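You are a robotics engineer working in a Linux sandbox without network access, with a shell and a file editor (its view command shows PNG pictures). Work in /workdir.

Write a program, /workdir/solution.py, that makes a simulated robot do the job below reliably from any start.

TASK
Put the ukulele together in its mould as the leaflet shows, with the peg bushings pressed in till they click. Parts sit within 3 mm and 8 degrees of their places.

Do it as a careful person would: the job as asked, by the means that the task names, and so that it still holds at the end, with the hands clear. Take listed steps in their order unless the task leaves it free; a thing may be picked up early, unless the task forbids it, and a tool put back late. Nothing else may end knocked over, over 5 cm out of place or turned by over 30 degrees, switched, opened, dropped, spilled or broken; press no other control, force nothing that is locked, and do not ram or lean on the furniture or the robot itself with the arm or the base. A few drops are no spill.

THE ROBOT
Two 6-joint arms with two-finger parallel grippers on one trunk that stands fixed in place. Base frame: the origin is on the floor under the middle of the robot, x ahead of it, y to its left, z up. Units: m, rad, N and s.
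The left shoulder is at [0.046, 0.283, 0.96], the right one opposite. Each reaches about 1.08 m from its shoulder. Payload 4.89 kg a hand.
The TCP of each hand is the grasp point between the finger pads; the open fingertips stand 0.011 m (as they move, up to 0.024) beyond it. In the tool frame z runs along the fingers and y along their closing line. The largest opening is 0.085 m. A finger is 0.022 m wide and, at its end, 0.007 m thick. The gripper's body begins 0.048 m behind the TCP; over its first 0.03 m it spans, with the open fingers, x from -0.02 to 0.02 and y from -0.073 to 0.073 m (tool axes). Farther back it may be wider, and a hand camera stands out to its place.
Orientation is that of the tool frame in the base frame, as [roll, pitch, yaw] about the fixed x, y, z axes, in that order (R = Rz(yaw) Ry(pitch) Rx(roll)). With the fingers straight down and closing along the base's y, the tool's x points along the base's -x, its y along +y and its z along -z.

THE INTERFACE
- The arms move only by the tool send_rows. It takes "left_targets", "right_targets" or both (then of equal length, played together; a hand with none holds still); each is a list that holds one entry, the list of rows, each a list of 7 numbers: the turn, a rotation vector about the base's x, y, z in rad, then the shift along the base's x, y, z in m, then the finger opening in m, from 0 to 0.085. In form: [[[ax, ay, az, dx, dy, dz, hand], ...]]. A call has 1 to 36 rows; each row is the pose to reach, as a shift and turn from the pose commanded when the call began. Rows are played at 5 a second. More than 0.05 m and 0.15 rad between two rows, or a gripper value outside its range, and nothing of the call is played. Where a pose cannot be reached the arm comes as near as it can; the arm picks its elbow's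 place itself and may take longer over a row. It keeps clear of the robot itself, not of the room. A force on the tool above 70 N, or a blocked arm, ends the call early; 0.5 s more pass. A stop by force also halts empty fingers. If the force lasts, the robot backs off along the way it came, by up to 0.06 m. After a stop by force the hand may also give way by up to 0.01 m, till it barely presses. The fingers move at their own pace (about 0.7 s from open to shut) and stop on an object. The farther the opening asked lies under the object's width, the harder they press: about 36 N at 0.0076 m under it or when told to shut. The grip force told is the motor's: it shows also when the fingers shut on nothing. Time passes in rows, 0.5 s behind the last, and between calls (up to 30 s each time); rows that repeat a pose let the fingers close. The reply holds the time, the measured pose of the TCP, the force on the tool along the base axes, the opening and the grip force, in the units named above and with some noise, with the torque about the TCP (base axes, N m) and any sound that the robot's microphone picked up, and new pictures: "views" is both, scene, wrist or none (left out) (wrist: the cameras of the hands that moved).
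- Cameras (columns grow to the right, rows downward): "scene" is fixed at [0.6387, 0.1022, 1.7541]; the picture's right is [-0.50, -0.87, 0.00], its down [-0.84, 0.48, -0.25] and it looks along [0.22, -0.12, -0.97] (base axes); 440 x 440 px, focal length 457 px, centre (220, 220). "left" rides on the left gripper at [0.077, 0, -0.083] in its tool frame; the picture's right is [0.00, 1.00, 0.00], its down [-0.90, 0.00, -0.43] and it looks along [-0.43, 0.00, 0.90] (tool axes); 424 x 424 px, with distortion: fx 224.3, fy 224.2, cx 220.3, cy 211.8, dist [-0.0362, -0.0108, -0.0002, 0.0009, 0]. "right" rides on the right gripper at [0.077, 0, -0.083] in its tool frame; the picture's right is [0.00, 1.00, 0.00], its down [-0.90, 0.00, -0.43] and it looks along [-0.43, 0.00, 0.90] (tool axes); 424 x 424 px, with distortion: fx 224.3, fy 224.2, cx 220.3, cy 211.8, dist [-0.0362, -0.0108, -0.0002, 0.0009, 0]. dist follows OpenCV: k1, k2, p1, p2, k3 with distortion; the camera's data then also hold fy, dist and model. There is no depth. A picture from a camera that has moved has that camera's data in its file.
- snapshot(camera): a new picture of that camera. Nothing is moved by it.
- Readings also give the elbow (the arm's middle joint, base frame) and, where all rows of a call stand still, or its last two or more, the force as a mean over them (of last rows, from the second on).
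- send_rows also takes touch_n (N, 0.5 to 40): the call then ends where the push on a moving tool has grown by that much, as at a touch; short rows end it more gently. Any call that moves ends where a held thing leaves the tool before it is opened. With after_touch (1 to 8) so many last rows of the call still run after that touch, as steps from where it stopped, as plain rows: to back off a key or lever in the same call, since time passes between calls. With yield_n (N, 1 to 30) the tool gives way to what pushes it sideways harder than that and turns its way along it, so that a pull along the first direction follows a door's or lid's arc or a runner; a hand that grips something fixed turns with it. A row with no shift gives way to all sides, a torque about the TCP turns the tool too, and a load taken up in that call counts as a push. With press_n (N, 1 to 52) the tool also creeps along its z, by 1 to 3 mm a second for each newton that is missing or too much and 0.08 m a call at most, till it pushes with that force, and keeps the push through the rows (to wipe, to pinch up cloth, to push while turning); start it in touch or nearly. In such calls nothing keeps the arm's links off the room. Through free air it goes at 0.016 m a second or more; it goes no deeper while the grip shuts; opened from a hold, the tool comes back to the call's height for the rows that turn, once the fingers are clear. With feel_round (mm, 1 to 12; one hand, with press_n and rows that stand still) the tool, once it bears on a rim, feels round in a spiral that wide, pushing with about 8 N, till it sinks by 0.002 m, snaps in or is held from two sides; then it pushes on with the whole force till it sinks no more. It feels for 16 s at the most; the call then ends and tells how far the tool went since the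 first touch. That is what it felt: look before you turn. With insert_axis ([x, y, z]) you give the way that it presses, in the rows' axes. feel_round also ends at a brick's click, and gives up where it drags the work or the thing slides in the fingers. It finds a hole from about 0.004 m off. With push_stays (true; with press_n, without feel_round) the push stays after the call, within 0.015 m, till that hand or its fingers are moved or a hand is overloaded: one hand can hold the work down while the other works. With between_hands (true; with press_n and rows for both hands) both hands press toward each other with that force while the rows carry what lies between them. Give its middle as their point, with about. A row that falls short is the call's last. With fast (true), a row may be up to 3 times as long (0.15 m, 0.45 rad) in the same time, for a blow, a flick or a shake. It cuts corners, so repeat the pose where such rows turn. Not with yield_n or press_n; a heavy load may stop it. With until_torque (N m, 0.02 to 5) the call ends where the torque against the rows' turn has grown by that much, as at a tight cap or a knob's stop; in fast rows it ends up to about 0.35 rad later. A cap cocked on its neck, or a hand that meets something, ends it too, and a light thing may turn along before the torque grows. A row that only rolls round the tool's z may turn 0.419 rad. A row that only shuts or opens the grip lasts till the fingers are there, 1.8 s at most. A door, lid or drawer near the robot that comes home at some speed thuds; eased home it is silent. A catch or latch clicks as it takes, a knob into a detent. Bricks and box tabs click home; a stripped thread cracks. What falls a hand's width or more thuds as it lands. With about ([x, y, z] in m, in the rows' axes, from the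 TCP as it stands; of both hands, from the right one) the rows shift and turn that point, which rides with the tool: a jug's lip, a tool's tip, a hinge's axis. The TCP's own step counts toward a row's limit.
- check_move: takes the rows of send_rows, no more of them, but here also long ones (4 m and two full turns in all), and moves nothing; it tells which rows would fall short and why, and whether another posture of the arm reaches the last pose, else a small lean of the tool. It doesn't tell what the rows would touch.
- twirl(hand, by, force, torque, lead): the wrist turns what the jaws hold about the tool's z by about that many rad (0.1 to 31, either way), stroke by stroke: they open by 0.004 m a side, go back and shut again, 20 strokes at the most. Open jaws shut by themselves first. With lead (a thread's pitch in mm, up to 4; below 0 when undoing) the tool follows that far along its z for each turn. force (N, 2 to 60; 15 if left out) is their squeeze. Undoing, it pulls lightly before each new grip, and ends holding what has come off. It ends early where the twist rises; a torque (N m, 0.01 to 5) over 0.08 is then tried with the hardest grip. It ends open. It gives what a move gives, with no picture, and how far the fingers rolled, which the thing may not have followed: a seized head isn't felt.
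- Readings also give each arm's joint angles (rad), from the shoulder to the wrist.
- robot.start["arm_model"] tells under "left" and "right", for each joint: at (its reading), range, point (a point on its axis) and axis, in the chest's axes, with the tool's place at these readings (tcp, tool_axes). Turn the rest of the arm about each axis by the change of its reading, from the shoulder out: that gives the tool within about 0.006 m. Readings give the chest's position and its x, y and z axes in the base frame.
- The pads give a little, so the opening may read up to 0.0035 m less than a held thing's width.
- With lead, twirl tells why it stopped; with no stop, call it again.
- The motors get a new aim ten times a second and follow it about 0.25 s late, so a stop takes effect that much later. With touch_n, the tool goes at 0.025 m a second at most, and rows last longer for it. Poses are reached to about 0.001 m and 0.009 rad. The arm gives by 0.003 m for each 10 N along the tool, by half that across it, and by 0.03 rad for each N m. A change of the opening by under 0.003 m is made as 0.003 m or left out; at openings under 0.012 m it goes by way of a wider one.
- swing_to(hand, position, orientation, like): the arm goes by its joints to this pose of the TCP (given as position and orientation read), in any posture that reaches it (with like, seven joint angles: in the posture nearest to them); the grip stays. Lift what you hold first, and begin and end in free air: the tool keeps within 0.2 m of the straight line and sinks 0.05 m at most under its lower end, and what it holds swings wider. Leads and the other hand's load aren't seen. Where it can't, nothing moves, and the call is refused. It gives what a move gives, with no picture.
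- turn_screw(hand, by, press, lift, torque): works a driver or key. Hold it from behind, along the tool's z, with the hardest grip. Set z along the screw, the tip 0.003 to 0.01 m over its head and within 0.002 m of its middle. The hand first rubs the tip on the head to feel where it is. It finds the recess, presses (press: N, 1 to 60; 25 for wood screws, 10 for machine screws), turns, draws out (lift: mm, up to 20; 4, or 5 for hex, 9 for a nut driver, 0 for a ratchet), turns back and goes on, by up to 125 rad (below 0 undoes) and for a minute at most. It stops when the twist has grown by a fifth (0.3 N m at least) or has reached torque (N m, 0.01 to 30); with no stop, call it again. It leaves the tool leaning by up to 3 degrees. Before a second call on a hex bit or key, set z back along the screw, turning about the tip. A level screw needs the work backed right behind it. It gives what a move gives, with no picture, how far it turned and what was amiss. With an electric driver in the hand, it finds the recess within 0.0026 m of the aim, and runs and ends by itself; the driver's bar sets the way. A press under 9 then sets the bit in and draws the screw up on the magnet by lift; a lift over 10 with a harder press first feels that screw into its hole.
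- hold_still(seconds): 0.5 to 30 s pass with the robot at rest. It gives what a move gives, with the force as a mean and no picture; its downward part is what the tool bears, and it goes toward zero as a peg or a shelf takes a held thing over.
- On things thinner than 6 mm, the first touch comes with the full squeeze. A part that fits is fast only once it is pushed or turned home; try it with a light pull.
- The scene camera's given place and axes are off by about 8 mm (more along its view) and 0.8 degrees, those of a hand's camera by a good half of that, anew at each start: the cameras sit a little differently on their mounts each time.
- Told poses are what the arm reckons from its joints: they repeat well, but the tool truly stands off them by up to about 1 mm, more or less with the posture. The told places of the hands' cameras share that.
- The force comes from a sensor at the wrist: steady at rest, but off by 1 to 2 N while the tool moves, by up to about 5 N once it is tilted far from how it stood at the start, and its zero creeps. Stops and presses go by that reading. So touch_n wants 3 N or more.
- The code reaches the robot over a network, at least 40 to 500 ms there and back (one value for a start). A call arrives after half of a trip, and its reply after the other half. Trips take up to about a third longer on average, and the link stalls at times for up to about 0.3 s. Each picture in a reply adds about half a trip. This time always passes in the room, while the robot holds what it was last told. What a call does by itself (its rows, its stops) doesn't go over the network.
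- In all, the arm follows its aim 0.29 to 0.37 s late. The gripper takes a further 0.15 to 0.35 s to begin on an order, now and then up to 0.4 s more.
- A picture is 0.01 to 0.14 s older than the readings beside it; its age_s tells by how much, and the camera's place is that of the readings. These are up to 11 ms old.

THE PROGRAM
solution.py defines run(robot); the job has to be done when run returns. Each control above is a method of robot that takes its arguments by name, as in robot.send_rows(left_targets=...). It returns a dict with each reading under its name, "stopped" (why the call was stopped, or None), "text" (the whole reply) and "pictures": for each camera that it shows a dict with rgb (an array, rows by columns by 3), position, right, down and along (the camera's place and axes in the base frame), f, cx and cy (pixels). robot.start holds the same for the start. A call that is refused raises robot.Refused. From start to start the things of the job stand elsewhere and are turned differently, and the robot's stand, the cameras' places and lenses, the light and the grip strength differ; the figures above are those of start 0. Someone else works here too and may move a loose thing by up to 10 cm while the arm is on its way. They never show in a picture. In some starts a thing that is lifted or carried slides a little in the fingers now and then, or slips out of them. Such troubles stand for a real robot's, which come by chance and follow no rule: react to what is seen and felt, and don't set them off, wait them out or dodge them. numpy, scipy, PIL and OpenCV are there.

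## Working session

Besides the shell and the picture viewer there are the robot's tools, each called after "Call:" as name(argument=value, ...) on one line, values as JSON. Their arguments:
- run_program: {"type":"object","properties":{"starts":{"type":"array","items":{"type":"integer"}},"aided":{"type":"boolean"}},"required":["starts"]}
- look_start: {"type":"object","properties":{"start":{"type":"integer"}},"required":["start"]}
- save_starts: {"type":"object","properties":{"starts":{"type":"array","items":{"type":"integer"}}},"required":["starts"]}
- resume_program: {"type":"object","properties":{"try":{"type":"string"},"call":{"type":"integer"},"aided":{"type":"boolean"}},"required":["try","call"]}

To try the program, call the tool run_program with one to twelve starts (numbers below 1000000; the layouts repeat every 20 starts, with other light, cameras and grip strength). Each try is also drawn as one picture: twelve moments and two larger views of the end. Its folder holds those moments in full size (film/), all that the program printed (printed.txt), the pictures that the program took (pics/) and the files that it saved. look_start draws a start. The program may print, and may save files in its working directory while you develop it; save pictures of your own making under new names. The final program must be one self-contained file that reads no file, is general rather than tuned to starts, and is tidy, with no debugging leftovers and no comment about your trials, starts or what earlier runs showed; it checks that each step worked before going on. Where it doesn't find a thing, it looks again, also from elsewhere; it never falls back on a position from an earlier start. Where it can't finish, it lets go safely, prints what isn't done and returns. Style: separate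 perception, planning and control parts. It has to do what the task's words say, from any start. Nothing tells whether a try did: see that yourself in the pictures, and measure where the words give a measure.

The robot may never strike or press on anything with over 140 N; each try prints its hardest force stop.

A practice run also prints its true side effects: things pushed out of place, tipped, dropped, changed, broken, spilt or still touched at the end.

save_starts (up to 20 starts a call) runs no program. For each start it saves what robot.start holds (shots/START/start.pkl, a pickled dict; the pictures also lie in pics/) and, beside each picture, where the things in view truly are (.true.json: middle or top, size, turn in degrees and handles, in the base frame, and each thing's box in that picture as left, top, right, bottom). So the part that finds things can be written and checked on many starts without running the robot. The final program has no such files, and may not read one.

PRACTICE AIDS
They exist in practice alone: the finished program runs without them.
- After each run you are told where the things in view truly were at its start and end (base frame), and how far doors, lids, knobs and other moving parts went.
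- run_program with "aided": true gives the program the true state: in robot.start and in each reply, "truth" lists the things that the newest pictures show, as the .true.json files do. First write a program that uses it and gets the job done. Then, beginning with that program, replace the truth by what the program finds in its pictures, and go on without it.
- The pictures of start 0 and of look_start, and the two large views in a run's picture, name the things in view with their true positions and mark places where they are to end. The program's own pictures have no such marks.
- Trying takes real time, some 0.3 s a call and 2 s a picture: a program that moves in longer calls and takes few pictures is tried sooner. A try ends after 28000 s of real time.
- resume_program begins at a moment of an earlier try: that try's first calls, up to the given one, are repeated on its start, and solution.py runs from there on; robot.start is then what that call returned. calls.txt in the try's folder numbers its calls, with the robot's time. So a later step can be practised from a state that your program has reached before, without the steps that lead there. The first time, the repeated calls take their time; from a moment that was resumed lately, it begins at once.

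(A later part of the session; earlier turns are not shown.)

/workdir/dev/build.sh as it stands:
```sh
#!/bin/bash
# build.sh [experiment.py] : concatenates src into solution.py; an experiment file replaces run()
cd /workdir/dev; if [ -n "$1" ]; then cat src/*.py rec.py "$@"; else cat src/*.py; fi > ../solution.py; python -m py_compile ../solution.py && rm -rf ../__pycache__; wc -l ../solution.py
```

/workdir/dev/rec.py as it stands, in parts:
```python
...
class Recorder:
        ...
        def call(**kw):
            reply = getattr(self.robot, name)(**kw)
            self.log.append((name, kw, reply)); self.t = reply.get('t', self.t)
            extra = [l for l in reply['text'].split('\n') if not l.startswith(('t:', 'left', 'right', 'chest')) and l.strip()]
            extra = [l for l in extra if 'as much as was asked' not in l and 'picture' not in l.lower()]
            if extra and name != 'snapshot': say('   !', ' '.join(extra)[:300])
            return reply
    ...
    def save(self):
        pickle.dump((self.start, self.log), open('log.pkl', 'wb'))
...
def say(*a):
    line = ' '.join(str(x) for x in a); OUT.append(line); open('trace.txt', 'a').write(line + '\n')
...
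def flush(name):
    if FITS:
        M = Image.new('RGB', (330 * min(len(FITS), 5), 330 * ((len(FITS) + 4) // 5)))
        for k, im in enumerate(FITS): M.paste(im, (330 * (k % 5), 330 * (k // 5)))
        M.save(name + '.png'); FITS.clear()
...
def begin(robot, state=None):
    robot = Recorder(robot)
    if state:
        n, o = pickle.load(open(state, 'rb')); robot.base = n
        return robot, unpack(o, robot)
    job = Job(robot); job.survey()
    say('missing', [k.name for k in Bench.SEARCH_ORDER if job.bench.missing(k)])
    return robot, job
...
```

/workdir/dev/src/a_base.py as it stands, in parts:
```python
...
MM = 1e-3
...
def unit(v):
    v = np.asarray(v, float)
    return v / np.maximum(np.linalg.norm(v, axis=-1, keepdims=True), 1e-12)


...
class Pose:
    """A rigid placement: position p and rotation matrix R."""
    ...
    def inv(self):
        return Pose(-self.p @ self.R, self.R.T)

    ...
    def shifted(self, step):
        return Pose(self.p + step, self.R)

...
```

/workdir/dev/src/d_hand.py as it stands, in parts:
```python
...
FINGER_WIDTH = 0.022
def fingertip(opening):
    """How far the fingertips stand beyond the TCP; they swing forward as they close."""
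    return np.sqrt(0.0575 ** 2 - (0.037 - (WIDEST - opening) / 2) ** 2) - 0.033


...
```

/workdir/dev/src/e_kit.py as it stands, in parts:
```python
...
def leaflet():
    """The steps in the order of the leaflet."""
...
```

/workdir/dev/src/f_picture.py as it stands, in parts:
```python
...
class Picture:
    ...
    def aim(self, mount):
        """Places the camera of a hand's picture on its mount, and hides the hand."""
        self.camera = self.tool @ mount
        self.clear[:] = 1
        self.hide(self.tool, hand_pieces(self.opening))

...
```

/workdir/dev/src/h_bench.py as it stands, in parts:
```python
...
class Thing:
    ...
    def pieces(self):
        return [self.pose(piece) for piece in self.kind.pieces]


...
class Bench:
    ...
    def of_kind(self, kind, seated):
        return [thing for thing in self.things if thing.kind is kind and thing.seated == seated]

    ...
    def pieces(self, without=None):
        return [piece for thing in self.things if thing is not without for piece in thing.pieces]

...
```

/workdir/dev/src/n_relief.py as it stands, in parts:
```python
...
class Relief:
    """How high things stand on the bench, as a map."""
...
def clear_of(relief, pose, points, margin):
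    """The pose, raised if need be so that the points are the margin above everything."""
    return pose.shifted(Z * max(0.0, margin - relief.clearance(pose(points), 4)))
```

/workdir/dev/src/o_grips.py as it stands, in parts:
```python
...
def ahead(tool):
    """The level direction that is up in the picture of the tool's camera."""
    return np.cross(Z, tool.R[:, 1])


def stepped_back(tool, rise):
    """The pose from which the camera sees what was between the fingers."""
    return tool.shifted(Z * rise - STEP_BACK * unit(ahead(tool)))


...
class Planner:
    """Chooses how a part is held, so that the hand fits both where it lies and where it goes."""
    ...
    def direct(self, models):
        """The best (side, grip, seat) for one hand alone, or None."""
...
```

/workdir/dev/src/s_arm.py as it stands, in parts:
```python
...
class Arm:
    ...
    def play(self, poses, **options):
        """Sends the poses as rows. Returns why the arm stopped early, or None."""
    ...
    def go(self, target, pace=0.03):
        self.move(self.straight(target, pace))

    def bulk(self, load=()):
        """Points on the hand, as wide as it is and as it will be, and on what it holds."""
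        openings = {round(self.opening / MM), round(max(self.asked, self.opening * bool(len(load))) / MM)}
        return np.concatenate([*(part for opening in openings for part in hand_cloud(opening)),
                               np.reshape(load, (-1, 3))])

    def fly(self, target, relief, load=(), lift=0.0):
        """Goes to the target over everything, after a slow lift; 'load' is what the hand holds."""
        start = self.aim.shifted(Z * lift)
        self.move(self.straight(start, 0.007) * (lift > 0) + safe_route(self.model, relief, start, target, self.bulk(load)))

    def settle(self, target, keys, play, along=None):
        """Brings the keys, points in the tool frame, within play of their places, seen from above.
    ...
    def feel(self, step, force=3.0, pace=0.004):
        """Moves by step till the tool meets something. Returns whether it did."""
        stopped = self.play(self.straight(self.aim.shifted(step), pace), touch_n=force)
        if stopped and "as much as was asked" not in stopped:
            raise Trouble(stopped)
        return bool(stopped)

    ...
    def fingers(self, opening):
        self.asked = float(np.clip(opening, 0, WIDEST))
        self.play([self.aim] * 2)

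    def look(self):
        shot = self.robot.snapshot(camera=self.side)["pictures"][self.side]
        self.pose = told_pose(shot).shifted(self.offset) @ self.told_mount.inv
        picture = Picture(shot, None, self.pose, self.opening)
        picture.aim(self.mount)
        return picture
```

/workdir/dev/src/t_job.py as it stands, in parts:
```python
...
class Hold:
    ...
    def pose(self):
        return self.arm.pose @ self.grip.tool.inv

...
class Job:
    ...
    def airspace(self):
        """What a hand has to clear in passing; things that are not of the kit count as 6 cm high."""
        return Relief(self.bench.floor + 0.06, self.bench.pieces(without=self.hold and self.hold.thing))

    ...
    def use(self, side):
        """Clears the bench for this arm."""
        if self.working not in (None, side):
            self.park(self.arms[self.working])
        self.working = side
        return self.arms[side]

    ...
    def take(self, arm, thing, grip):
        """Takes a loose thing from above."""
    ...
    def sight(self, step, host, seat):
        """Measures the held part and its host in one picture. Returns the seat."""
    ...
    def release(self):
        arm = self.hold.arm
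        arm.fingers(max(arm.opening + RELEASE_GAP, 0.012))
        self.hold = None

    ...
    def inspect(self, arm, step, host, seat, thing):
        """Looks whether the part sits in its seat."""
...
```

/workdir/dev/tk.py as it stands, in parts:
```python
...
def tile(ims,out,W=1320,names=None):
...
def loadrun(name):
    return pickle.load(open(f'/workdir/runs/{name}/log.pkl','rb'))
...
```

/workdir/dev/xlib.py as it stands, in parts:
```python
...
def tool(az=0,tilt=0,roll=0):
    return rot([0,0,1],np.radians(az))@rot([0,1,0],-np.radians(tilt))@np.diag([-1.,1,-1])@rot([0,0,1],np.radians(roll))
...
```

```bash
cd /workdir; cut -c1-170 runs/018_start22/trace.txt
```

```text
STEP 8 128
   relocate [-0.05 -0.21  0.1  -0.02 -0.02  0.  ] sd [0.08 0.08 0.41 1.74 1.74 0.  ] m1.00 n45
   feel 4 asked -9.9 went [  0.2   0.  -10. ] False F [ 0.5 -0.3  0. ] w 0.0199
   fingers 0.0 12.7 F [ 0.9 -0.2  0.6]
   measure_held [ 0.44 -0.02 -0.05 -0.02 -0.88 -0.05] sd [ 0.13  0.11  0.39  8.71 13.78  8.72] m0.96 n27
   measure_host [-0.58  0.5   0.16 -0.   -0.08  0.49] sd [0.14 0.1  0.29 2.58 2.48 1.4 ] m0.82 n79
   settle 0 [-0.38 -0.08  0.32]
  scan -0.59 0.54 -> -0.37 0.53 z 5.6
  scan 0.18 0.67 -> 0.30 0.49 z 5.9
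  scan -0.35 1.56 -> 0.28 0.85 z 5.8
  scan -1.13 0.89 -> -1.03 0.93 z 6.0
  scan -0.91 0.74 -> -0.73 0.64 z 2.0
  scan -0.50 0.04 -> -0.19 -0.02 z 5.8
  scan -0.07 -0.21 -> 0.19 -0.36 z 5.8
  scan 0.94 0.13 -> 0.99 0.22 z 5.8
  scan 0.40 0.79 -> 0.53 0.83 z 5.9
  scan -0.15 1.45 -> 0.00 1.72 z 6.0
  scan -1.03 1.06 -> -1.01 0.99 z 5.8
  scan -0.73 0.47 -> -0.99 0.63 z 6.0
  scan -1.04 0.26 -> -1.06 0.12 z 5.8
  scan -0.50 -0.90 -> -0.40 -0.72 z 5.6
  scan -0.36 -0.86 -> -0.19 -0.96 z 6.0
  scan 0.64 -0.52 -> 0.82 -0.62 z 5.6
   fingers 18.7 18.700000000000003 F [ 0.7 -1.   1.2]
   feel 3.0 asked -6.0 went [ 0.1 -0.1 -3.1] True F [ 0.5 -0.9  1.2] w 0.0187
head top [-1.28  0.5   5.1 ]
   fingers 0.0 12.7 F [ 0.8 -0.8  0.5]
pinch [-1.48  0.4   7.4 ]
press 6 [-1.09  0.4   7.1 ] [ 0.4 -0.4  6.2] 0.0127 37.8 None
press 10 [-1.12  0.57  7.01] [ 1.8 -1.   9.5] 0.0127 37.2 None
press 14 [-0.71  0.49  6.91] [ 0.2  0.1 13.5] 0.0127 38.0 None
press 18 [-0.21  0.59  6.51] [ 0.2  0.  18.3] 0.0127 37.9 None
   ! heard: snap
press 22 [-0.43  0.82  5.92] [-0.6 -1.4 22.5] 0.0127 37.6 snap
press 26 [-0.29  0.72  5.82] [-1.9 -0.2 25.8] 0.0127 37.9 None
press 32 [-0.03  0.83  5.82] [-1.2 -1.5 32. ] 0.0127 37.9 None
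press 40 [0.29 0.92 5.73] [-2.6 -1.8 39.6] 0.0127 37.3 None
press 1 [-1.23  0.68  6.1 ] [ 0.6 -0.7  1.3] 0.0127 38.6 None
   fingers 18.0 18.4 F [ 0.4 -0.8  0.7]
lag [-0.57  0.15 -0.4 ]
   measure_seated [ 1.16 -0.16  0.15  0.04  0.09  0.  ] sd [0.1  0.1  0.48 5.24 5.24 0.  ] m1.00 n33
   measure_host [-0.89  1.51  0.2  -0.16 -0.29 -0.84] sd [0.18 0.11 0.3  2.59 2.53 1.37] m0.82 n82
STEP 9 218
   relocate [ 0.18 -0.12  0.14  0.02  0.01  0.  ] sd [0.09 0.1  0.42 1.74 1.75 0.  ] m1.00 n45
   feel 4 asked -9.9 went [ 0.1  0.2 -9.5] False F [ 1.2 -1.2  0.7] w 0.0184
   fingers 0.0 12.4 F [ 1.2 -1.1  0.2]
   measure_held [ 0.56 -0.03 -0.03  0.07 -0.43 -0.02] sd [ 0.08  0.1   0.38  8.7  13.69  8.71] m1.00 n27
   measure_host [-0.81  0.87  0.6   0.32 -2.09 -5.14] sd [0.13 0.12 0.32 2.58 1.5  0.75] m0.80 n132
   settle 1 [-0.06  0.29 -0.21]
  scan -0.60 0.81 -> -0.60 0.79 z 5.5
  scan 0.25 0.67 -> -0.03 0.50 z 5.8
  scan 0.18 0.74 -> -0.10 0.85 z 5.5
  scan -0.03 1.52 -> -0.31 1.49 z 5.8
  scan -1.09 0.31 -> -1.09 0.29 z 5.6
  scan -0.53 -0.12 -> -0.53 0.02 z 5.5
  scan 0.39 0.09 -> 0.11 -0.07 z 5.5
  scan 1.10 0.37 -> 0.82 0.36 z 5.7
  scan 0.75 0.88 -> 0.68 0.78 z 5.7
  scan 0.40 1.88 -> -0.66 1.42 z 5.5
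  scan -0.52 1.45 -> -0.38 1.42 z 5.5
  scan -1.16 0.53 -> -1.37 0.43 z 5.6
  scan -1.09 0.32 -> -1.30 0.22 z 5.5
  scan -0.74 -0.61 -> -0.67 -0.69 z 5.6
  scan 0.04 -0.54 -> 0.25 -0.34 z 5.5
  scan 0.96 -0.48 -> 0.67 -0.35 z 6.0
   ! the left tool went since the first touch: [-0.0011, 0.0013, -0.0001]
round [0.06 1.02 5.64] [-0.2 -4.1  6.7] 0.0124
   fingers 18.4 18.4 F [ 0.9 -1.   0. ]
   feel 3.0 asked -6.0 went [ 0.2 -0.1  0.1] True F [ 1.3 -1.2  1.6] w 0.0184
head top [-1.45  1.82  5.26]
   fingers 0.0 12.4 F [ 1.  -1.4  0.3]
pinch [-0.87  1.1   7.26]
press 6 [-0.65  1.07  7.07] [-0.3 -1.7  6.7] 0.0124 37.6 None
press 10 [-0.4   1.08  6.98] [-0.6 -1.9 10.2] 0.0124 37.6 None
press 14 [-0.23  1.01  6.9 ] [-1.3 -2.  13.4] 0.0124 38.0 None
press 18 [-0.22  1.08  6.8 ] [-2.2 -2.2 18.1] 0.0124 37.5 None
press 22 [-0.16  1.06  6.71] [-2.3 -2.  21.5] 0.0124 37.5 None
press 26 [0.1  0.87 4.63] [-2.4 -1.5 25.8] 0.0124 37.6 None
press 32 [0.1  0.95 4.54] [-3.4 -1.3 32.1] 0.0124 37.8 None
press 40 [0.13 0.94 4.46] [-7.1 -2.2 40.5] 0.0124 37.8 None
press 1 [-0.58  1.09  5.16] [ 1.3 -0.8  0.8] 0.0124 37.5 None
   fingers 18.0 18.4 F [ 1.2 -0.9  0.4]
lag [-0.26 -0.12 -0.42]
   measure_seated [ 0.47  0.79  0.08 -0.02  0.11  0.  ] sd [0.15 0.12 0.5  5.23 5.23 0.  ] m0.70 n33
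   measure_host [-1.81  0.78  0.28  0.06 -2.48 -3.17] sd [0.19 0.13 0.34 2.59 1.57 0.78] m0.72 n141
STEP 10 295
   relocate [-0.35  0.42  0.1   0.02 -0.02  0.  ] sd [0.09 0.08 0.41 1.75 1.74 0.  ] m1.00 n45
   feel 4 asked -9.9 went [  0.    0.1 -10.2] False F [ 0.2 -0.8  1.1] w 0.0184
   fingers 0.0 12.7 F [ 0.4 -0.6  1. ]
   measure_held [ 0.79 -0.07 -0.01 -0.2  -1.47  0.03] sd [ 0.14  0.11  0.39  8.71 13.77  8.72] m1.00 n27
   measure_host [-1.5   1.14 -0.31  0.19 -0.05 -2.75] sd [0.13 0.07 0.28 2.59 2.53 1.32] m0.87 n79
   settle 0 [-0.14  0.13  0.07]
  scan 0.13 -0.11 -> -0.09 -0.10 z 6.7
  scan 0.72 0.12 -> 0.33 0.24 z 6.8
  scan -0.09 0.71 -> -0.14 0.62 z 6.5
  scan -0.32 0.72 -> -0.28 0.58 z 6.6
  scan -0.30 0.13 -> -0.54 -0.07 z 6.6
  scan -0.49 0.01 -> -0.63 -0.02 z 6.5
  scan 0.43 -0.40 -> 0.20 -0.38 z 6.7
  scan 1.00 0.20 -> 0.92 0.47 z 6.8
  scan 0.60 0.31 -> 0.47 0.14 z 6.8
  scan -0.21 1.11 -> -0.24 1.25 z 6.5
  scan -0.24 1.25 -> -0.84 1.02 z 6.6
  scan -0.94 0.84 -> -0.81 0.66 z 6.6
  scan -1.41 -0.39 -> -1.07 -0.00 z 6.6
  scan -0.63 -0.78 -> -0.49 -0.79 z 6.8
  scan 0.03 -1.04 -> -0.22 -0.72 z 6.8
  scan 0.92 -1.14 -> 0.89 -1.01 z 6.8
   ! the left tool went since the first touch: [-0.0038, -0.0019, -0.0049]
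round [-2.32 -1.56  1.98] [ 1.1 -3.1  7.9] 0.0127
   fingers 18.7 18.4 F [ 1.1 -1.   0.1]
   feel 3.0 asked -6.0 went [0.1 0.  0.1] True F [ 0.6 -1.4  1.8] w 0.0187
head top [-1.8   0.6   5.94]
   fingers 7.5 7.2 F [ 0.2 -1.4  0.4]
   feel 3.0 asked -9.0 went [-0.1 -0.3 -5.1] True F [ 1.  -1.3  1.3] w 0.0072
flange top [-0.28  0.74 10.64]
press 6 [-0.33  0.52 10.24] [ 0.3 -1.2  5.7] 0.0072 0.3 None
press 10 [-0.08  0.65  9.94] [-0.1 -1.3 10.4] 0.0072 0.0 None
press 14 [-0.03  0.62  9.74] [-1.2 -1.3 13.6] 0.0072 0.1 None
press 18 [0.11 0.59 9.65] [-2.1 -1.3 17.9] 0.0072 0.1 None
press 22 [0.28 0.61 9.55] [-2.8 -0.8 20.9] 0.0072 0.4 None
   ! heard: snap
press 26 [-0.05  0.87  8.45] [-4.1 -0.6 26.8] 0.0072 0.3 snap
press 32 [0.09 0.82 8.35] [-4.9 -0.8 31.3] 0.0076 0.4 None
press 40 [0.29 0.84 8.25] [-6.4 -0.5 39. ] 0.0076 1.6 None
press 1 [-0.18  0.74  9.44] [ 0.9 -1.4  1.5] 0.0072 0.3 None
   fingers 18.0 18.4 F [ 1.1 -0.6  0.6]
lag [ 0.5   0.77 -0.05]
   measure_seated [ 0.06  0.34  0.18  0.03 -0.19  0.  ] sd [0.11 0.09 0.48 5.23 5.23 0.  ] m1.00 n33
   measure_host [-1.    1.54 -0.03 -0.08 -0.29 -5.81] sd [0.16 0.09 0.28 2.59 2.57 1.28] m0.85 n81
STEP 11 374
   relocate [ 0.12 -0.29  0.09 -0.02 -0.02  0.  ] sd [0.08 0.09 0.41 1.74 1.74 0.  ] m1.00 n45
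   feel 4 asked -9.9 went [ 0.   0.1 -9.8] False F [ 0.4 -1.2 -0.2] w 0.0184
   fingers 0.0 12.4 F [ 0.4 -0.8  0.1]
   measure_held [ 0.63  0.05 -0.07 -0.09  0.41  0.04] sd [ 0.14  0.11  0.39  8.71 13.78  8.72] m1.00 n27
   measure_host [-1.42  1.42 -0.55 -0.23  1.59 -5.53] sd [0.12 0.07 0.22 2.58 2.09 0.72] m0.86 n153
   settle 0 [-0.08  0.1   0.2 ]
  scan 1.80 0.55 -> 1.47 0.53 z 9.1
  scan 0.05 0.73 -> -0.19 0.44 z 9.8
  scan -0.16 0.33 -> 0.52 0.07 z 10.0
  scan -0.11 0.95 -> 0.00 0.81 z 9.7
  scan -0.20 0.19 -> -0.19 -0.06 z 10.0
  scan -0.19 -0.56 -> 0.60 -0.88 z 10.1
  scan 0.31 -0.70 -> 0.83 -0.81 z 10.0
  scan 1.38 -0.16 -> 1.60 0.33 z 9.7
  scan 0.79 1.22 -> 1.40 1.06 z 9.7
  scan 0.44 1.73 -> 0.35 1.61 z 9.9
  scan -0.10 1.48 -> -0.03 1.22 z 9.9
  scan -0.98 0.96 -> -1.13 0.93 z 10.0
  scan -0.56 -0.35 -> -0.55 -0.68 z 10.1
  scan -0.01 -1.20 -> 0.05 -1.36 z 10.0
  scan 0.19 -0.86 -> 0.77 -1.08 z 10.0
  scan 0.81 -0.62 -> 1.23 -0.73 z 9.7
   ! the left tool went since the first touch: [-0.0021, 0.0002, -0.0007]
round [-0.59  0.44  8.92] [ 3.8 -4.1  9.7] 0.0124
   fingers 18.4 18.4 F [ 1.  -0.9  0.5]
   feel 3.0 asked -6.0 went [0.1 0.  0. ] True F [ 0.5 -1.2  1.5] w 0.0184
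head top [-2.67  1.85  6.11]
   fingers 7.5 12.4 F [ 0.8 -0.9 -0.1]
   feel 3.0 asked -9.0 went [ 0.3 -0.2 -0.6] True F [ 0.9 -1.3  0.5] w 0.0124
flange top [ 0.43 -0.25 15.01]
press 6 [ 0.97 -0.18 14.31] [ 1.6 -1.6  5.5] 0.0124 19.7 None
press 10 [ 1.07 -0.31 13.11] [ 1.3 -2.2  9.8] 0.0124 18.9 None
press 14 [0.36 0.1  6.51] [-2.4 -1.2 13.3] 0.0124 18.3 None
press 18 [0.36 0.17 6.21] [-3.4 -1.1 17.8] 0.0124 18.2 None
press 22 [0.31 0.14 6.11] [-3.7 -0.7 21.5] 0.0124 18.6 None
press 26 [0.33 0.23 6.11] [-4.8 -0.5 26.3] 0.0124 18.2 None
press 32 [0.29 0.22 6.02] [-6.1 -0.7 32.8] 0.0124 18.1 None
press 40 [0.22 0.18 5.92] [-8.  -0.7 40.7] 0.0124 18.5 None
press 1 [0.33 0.45 6.61] [ 0.4 -0.8  1.5] 0.0124 18.1 None
   fingers 18.0 17.5 F [ 0.5 -1.2  1. ]
lag [0.26 0.03 0.31]
   measure_seated [-0.76  0.52  0.24 -0.18 -0.21  0.  ] sd [0.12 0.14 0.49 5.23 5.23 0.  ] m1.00 n33
   measure_host [-1.24  0.32 -0.55 -0.37  2.16 -2.5 ] sd [0.13 0.07 0.21 2.58 2.22 0.72] m0.84 n144
```

```bash
cd /workdir/dev
cat > x4.py <<'E'
def run(robot):
    robot, job = begin(robot, '/workdir/runs/016_start22/state08.pkl')
    try:
      for k in (8, 11, 9, 10):
        step = leaflet()[k]; say('STEP', k, robot.n)
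        host, thing = job.bench.of_kind(step.host, True)[0], job.bench.of_kind(step.kind, False)[0]
        side, grip, seat = Planner(job.bench, thing, step, host.pose).direct({side: arm.model for side, arm in job.arms.items()})
        arm = job.use(side); job.take(arm, thing, grip)
        relief = Relief(job.bench.floor, job.bench.pieces(without=thing)); hover = (step.entry + 2.5) * MM
        view = clear_of(relief, stepped_back(seat @ job.hold.grip.tool, hover), arm.bulk(job.hold.load), 5 * MM)
        arm.fly(view, job.airspace(), job.hold.load, lift=0.014)
        seat = job.sight(step, host, seat)
        over = (seat @ job.hold.grip.tool).shifted(Z * hover)
        arm.go(over); arm.settle(over, job.hold.grip.tool.inv(np.zeros((1,3))), .3*MM); arm.look()
        gap = lambda: (job.hold.pose.p - seat.p)*1e3
        arm.feel(-Z*(hover-8*MM), force=3, pace=0.002); say('gap', gap()); arm.look()
        job.release(); thing.pose, thing.seated = seat, True; arm.look()
        R = arm.aim.R; A = unit(ahead(arm.aim))
        edge = np.array([-np.sign(R[2, 0]) * (FINGER_WIDTH / 2), 0, fingertip(0.0124)])
        height = lambda: (arm.pose(edge) - seat.p)*1e3
        at = lambda back, z: Pose(seat(Z*z*MM) - R @ edge - A*back*MM, R)
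        arm.go(at(0, 24)); arm.fingers(0.0075); arm.feel(-Z*0.016); say('flange top', height())
        if height()[2] > 12.5:
            arm.look()
            arm.play([arm.aim]*2, press_n=8, feel_round=2, insert_axis=[0,0,-1]); say('round', height(), arm.force, arm.opening)
        keep = arm.aim
        for n in (34, 1):
            arm.play([arm.aim]*9, press_n=n, insert_axis=[0,0,-1]); say('press', n, height(), arm.force, arm.opening, arm.reply['left_gripper_force'], arm.reply.get('heard'))
        arm.aim = Pose(np.r_[keep.p[:2], arm.pose.p[2]], keep.R)
        arm.fingers(0.014); arm.go(at(0, 25)); say('lag', (arm.pose.p - at(0,25).p)*1e3)
        job.inspect(arm, step, host, seat, thing)
    except Exception: traceback.print_exc()
    flush('fit'); robot.save()
E
./build.sh x4.py
```

```text
1749 ../solution.py
```

Call:
resume_program(try="016_start22", call=128)

```text
start 22: the program ran to its end; ended at 489 s after 106 calls; force stops 0; side effects: none; picture: runs/019_start22/film.png
truly, at the start (base frame, m): short brace middle [1.008, 0.144, 0.746], turned -3.0 degrees; long brace middle [1.072, 0.089, 0.754], turned 8.0 degrees; soundboard middle [0.752, 0.24, 0.756], turned -94.0 degrees; ukulele neck middle [0.885, 0.194, 0.768], turned -90.0 degrees; fretboard middle [0.703, -0.128, 0.754], turned -87.0 degrees; bridge middle [0.702, 0.05, 0.744], turned -17.0 degrees; tuning peg middle [0.813, 0.055, 0.769], turned -90.0 degrees; bridge pin middle [0.777, 0.06, 0.759], turned -90.0 degrees; tuning peg middle [0.813, 0.013, 0.769], turned -90.0 degrees; tuning peg middle [0.813, -0.029, 0.769], turned -90.0 degrees; tuning peg middle [0.813, -0.071, 0.769], turned -90.0 degrees; string nut middle [0.777, -0.115, 0.756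], turned 0.0 degrees; saddle middle [0.777, -0.2, 0.756], turned 0.0 degrees; peg bushing middle [0.806, -0.11, 0.759], turned -84.0 degrees; peg bushing middle [0.806, -0.157, 0.759], turned -111.0 degrees; peg bushing middle [0.817, -0.201, 0.759], turned -93.0 degrees
truly, at the end (base frame, m): short brace middle [1.008, 0.144, 0.746], turned -3.0 degrees; long brace middle [1.072, 0.089, 0.754], turned 8.0 degrees; soundboard middle [0.961, -0.125, 0.808], turned -90.0 degrees; ukulele neck middle [0.96, 0.134, 0.783], turned -90.0 degrees; fretboard middle [0.703, -0.128, 0.754], turned -87.0 degrees; bridge middle [0.702, 0.05, 0.744], turned -17.0 degrees; tuning peg middle [0.976, 0.257, 0.791], turned -90.0 degrees; bridge pin middle [0.777, 0.06, 0.759], turned -90.0 degrees; tuning peg middle [0.976, 0.22, 0.791], turned -90.0 degrees; string nut middle [0.777, -0.115, 0.756], turned 0.0 degrees; saddle middle [0.777, -0.2, 0.756], turned 0.0 degrees; peg bushing middle [0.976, 0.257, 0.802], turned -55.0 degrees; peg bushing middle [0.976, 0.22, 0.802], turned -62.0 degrees; orange plug middle [0.715, -0.398, 0.746], turned 90.0 degrees; orange plug middle [0.715, -0.442, 0.746], turned 90.0 degrees; green plug middle [0.715, -0.352, 0.746], turned 90.0 degrees
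```

```bash
cd /workdir; cut -c1-170 runs/019_start22/trace.txt; cd dev; cat > q2.py <<'E'
from tk import *
start,log=loadrun(sys.argv[1])
ims=[]
for i,(m,kw,r) in enumerate(log):
    if m=='snapshot':
        im=Image.fromarray((255*(np.array(r['pictures']['left']['rgb'])/255)**.6).astype(np.uint8)).crop((190,215,252,300)).resize((248,340),Image.BICUBIC); ims.append(im)
tile(ims,'a',1488)
E
python q2.py 019_start22
```

```text
STEP 8 128
   relocate [ 0.05 -0.22  0.09 -0.02 -0.01  0.  ] sd [0.08 0.08 0.41 1.74 1.74 0.  ] m1.00 n45
   feel 4 asked -9.9 went [ 0.1  0.1 -9.9] False F [ 0.5 -0.3  0.2] w 0.0199
   fingers 0.0 12.7 F [ 0.7 -0.6  0.2]
   measure_held [ 0.56 -0.08 -0.03  0.04 -1.3  -0.06] sd [ 0.14  0.11  0.39  8.71 13.78  8.72] m1.00 n27
   measure_host [-0.63  0.35 -0.24  0.12  0.17  1.38] sd [0.14 0.1  0.3  2.59 2.48 1.43] m0.83 n83
   settle 2 [ 0.19  0.28 -0.17]
   feel 3 asked -14.1 went [ -0.83  -0.31 -13.54] False F [ 0.7 -0.3  0.6] w 0.0127
gap [0.09 0.28 8.43]
   fingers 18.7 18.4 F [ 0.9 -0.5  0.7]
   fingers 7.5 7.2 F [ 1.  -0.6  0.7]
   feel 3.0 asked -16.0 went [ 0.   0.2 -8.9] True F [ 0.8 -0.1  2.2] w 0.0072
flange top [-0.63 -0.02 15.09]
   ! the left tool went since the first touch: [0.0012, -0.0007, -0.0046]
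round [ 0.96 -0.43  9.89] [0.2 2.4 8.7] 0.0072
   ! heard: snap
press 34 [ 1.54 -0.59  8.31] [-4.4  2.3 33.8] 0.0076 0.9 snap
press 1 [ 0.   -1.69  9.39] [ 0.9 -0.4  1. ] 0.0072 0.1 None
   fingers 14.0 14.4 F [ 0.9 -0.5  0.5]
lag [-0.98 -1.02  0.5 ]
   measure_seated [ 1.17 -0.82  0.2  -0.2  -0.13  0.  ] sd [0.11 0.11 0.48 5.23 5.23 0.  ] m1.00 n32
   measure_host [-0.24  1.67  0.08  0.03 -0.52 -6.19] sd [0.19 0.11 0.32 2.59 2.53 1.52] m0.85 n81
STEP 11 154
   relocate [-0.03 -0.09  0.12  0.02  0.    0.  ] sd [0.09 0.09 0.42 1.74 1.75 0.  ] m1.00 n45
   feel 4 asked -9.9 went [-0.2  0.  -9.7] False F [ 1.4 -1.2  0.5] w 0.0192
   fingers 0.0 12.4 F [ 1.5 -1.1  1.1]
   measure_held [ 0.51 -0.09  0.01  0.23  0.08 -0.09] sd [ 0.09  0.12  0.39  8.71 13.71  8.72] m0.96 n27
   measure_host [-0.19  1.34 -0.31 -0.15  0.41 -6.72] sd [0.12 0.1  0.27 2.58 2.54 0.93] m0.77 n124
   settle 2 [-0.04  0.    0.01]
   feel 3 asked -14.1 went [ -1.09  -0.45 -13.87] False F [ 0.5 -0.5  0.9] w 0.0124
gap [-0.04  0.1   8.31]
   fingers 18.4 18.4 F [ 0.7 -0.5  0.8]
   fingers 7.5 6.7 F [ 0.7 -1.  -0.3]
   feel 3.0 asked -16.0 went [  0.2  -0.3 -13.3] True F [ 0.6 -0.9  1.4] w 0.0067
flange top [-0.76  0.25 10.65]
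   ! heard: snap
press 34 [-0.48  0.41  8.75] [-5.6 -0.3 34.2] 0.0076 1.4 snap
press 1 [-0.96  0.25  9.65] [ 0.8 -0.6  0.3] 0.0067 0.0 None
   fingers 14.0 13.899999999999999 F [ 0.9 -0.6  0.2]
lag [-0.74  0.18  0.16]
   measure_seated [0.45 0.72 0.18 0.11 0.08 0.  ] sd [0.1  0.1  0.48 5.23 5.23 0.  ] m1.00 n33
   measure_host [-0.65  1.19 -0.03  0.08  0.35 -6.66] sd [0.13 0.1  0.3  2.59 2.57 0.93] m0.87 n120
STEP 9 178
   relocate [-0.27  0.6   0.07  0.01 -0.01  0.  ] sd [0.09 0.08 0.41 1.74 1.74 0.  ] m1.00 n45
   feel 4 asked -9.9 went [ -0.3  -0.1 -10.4] False F [ 0.9 -0.5  1.5] w 0.0187
   fingers 0.0 12.7 F [ 0.8 -0.6  1.3]
   measure_held [ 0.61 -0.03 -0.   -0.04  0.02  0.06] sd [ 0.15  0.12  0.39  8.71 13.8   8.72] m0.74 n27
   measure_host [-0.75  1.9  -0.63 -0.14  2.83 -8.13] sd [0.15 0.1  0.31 2.59 2.23 0.77] m0.84 n154
   settle 6 [-0.41 -0.05  0.23]
   feel 3 asked -14.1 went [ -1.22  -0.13 -13.55] False F [ 0.7 -0.5  0.8] w 0.0127
gap [-0.41 -0.16  8.53]
   fingers 18.7 18.4 F [ 0.3 -1.   0.6]
   fingers 7.5 7.2 F [ 0.9 -0.8 -0.1]
   feel 3.0 asked -16.0 went [ 0.3 -0.1 -8.6] True F [ 0.4 -0.9  1.3] w 0.0072
flange top [-1.06  0.07 15.72]
   ! the left tool went since the first touch: [-0.0003, -0.0023, -0.0046] stopped in row 2 (left hand): it sank and bears again, or is held from two sides; the commanded
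round [-0.66 -2.15 10.63] [ 0.1 -0.6  2.6] 0.0079
   ! heard: snap
press 34 [ 0.1  -2.26  8.04] [-7.2 -2.3 33.6] 0.01 15.3 snap
press 1 [-0.42 -1.76  9.63] [ 0.9 -0.5  0.1] 0.0048 2.0 None
   fingers 14.0 13.899999999999999 F [ 0.6 -0.2  0. ]
lag [ 0.06 -0.14  0.12]
   measure_seated [-1.1   0.25  0.16  0.04 -0.21  0.  ] sd [0.12 0.1  0.49 5.23 5.23 0.  ] m1.00 n30
   measure_host [-1.72  1.22 -0.38  0.07  1.99 -6.21] sd [0.15 0.09 0.28 2.6  2.28 0.75] m0.81 n147
STEP 10 210
   relocate [ 0.27 -0.35  0.1  -0.02 -0.02  0.  ] sd [0.08 0.08 0.41 1.74 1.74 0.  ] m1.00 n45
   feel 4 asked -9.9 went [ 0.2  0.1 -9.9] False F [ 0.6 -0.8  0. ] w 0.0187
   fingers 0.0 12.4 F [ 0.8 -0.8  0.3]
   measure_held [ 0.43 -0.06 -0.    0.07 -0.65  0.02] sd [ 0.15  0.11  0.39  8.71 13.81  8.72] m0.85 n27
   measure_host [-1.02  1.17 -0.02  0.08 -0.29 -5.48] sd [0.14 0.08 0.31 2.59 2.53 1.37] m0.85 n81
   settle 2 [-0.    0.28 -0.07]
   feel 3 asked -14.1 went [ -1.15  -0.43 -14.52] False F [ 0.7 -0.8  0.7] w 0.0124
gap [-0.3   0.18  7.43]
   fingers 18.4 18.4 F [ 0.6 -0.9  0.7]
   fingers 7.5 6.7 F [ 0.6 -0.7  0. ]
   feel 3.0 asked -16.0 went [ -0.4   0.  -13.7] True F [ 0.6 -0.7  2.3] w 0.0067
flange top [-0.29 -0.45 10.26]
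   ! heard: snap
press 34 [ 0.95 -0.06  8.18] [-5.3  0.4 34.9] 0.0072 1.3 snap
press 1 [ 0.21 -0.45 10.16] [ 1.2 -0.7  0.6] 0.0067 0.0 None
   fingers 14.0 13.899999999999999 F [ 1.2 -0.8  0.7]
lag [ 0.18 -0.31 -0.44]
   measure_seated [ 0.36  0.48  0.18 -0.17 -0.15  0.  ] sd [0.1  0.1  0.48 5.23 5.23 0.  ] m1.00 n33
   measure_host [-1.19  1.24 -0.15  0.09 -0.34 -5.73] sd [0.18 0.1  0.34 2.59 2.57 1.4 ] m0.84 n73
```

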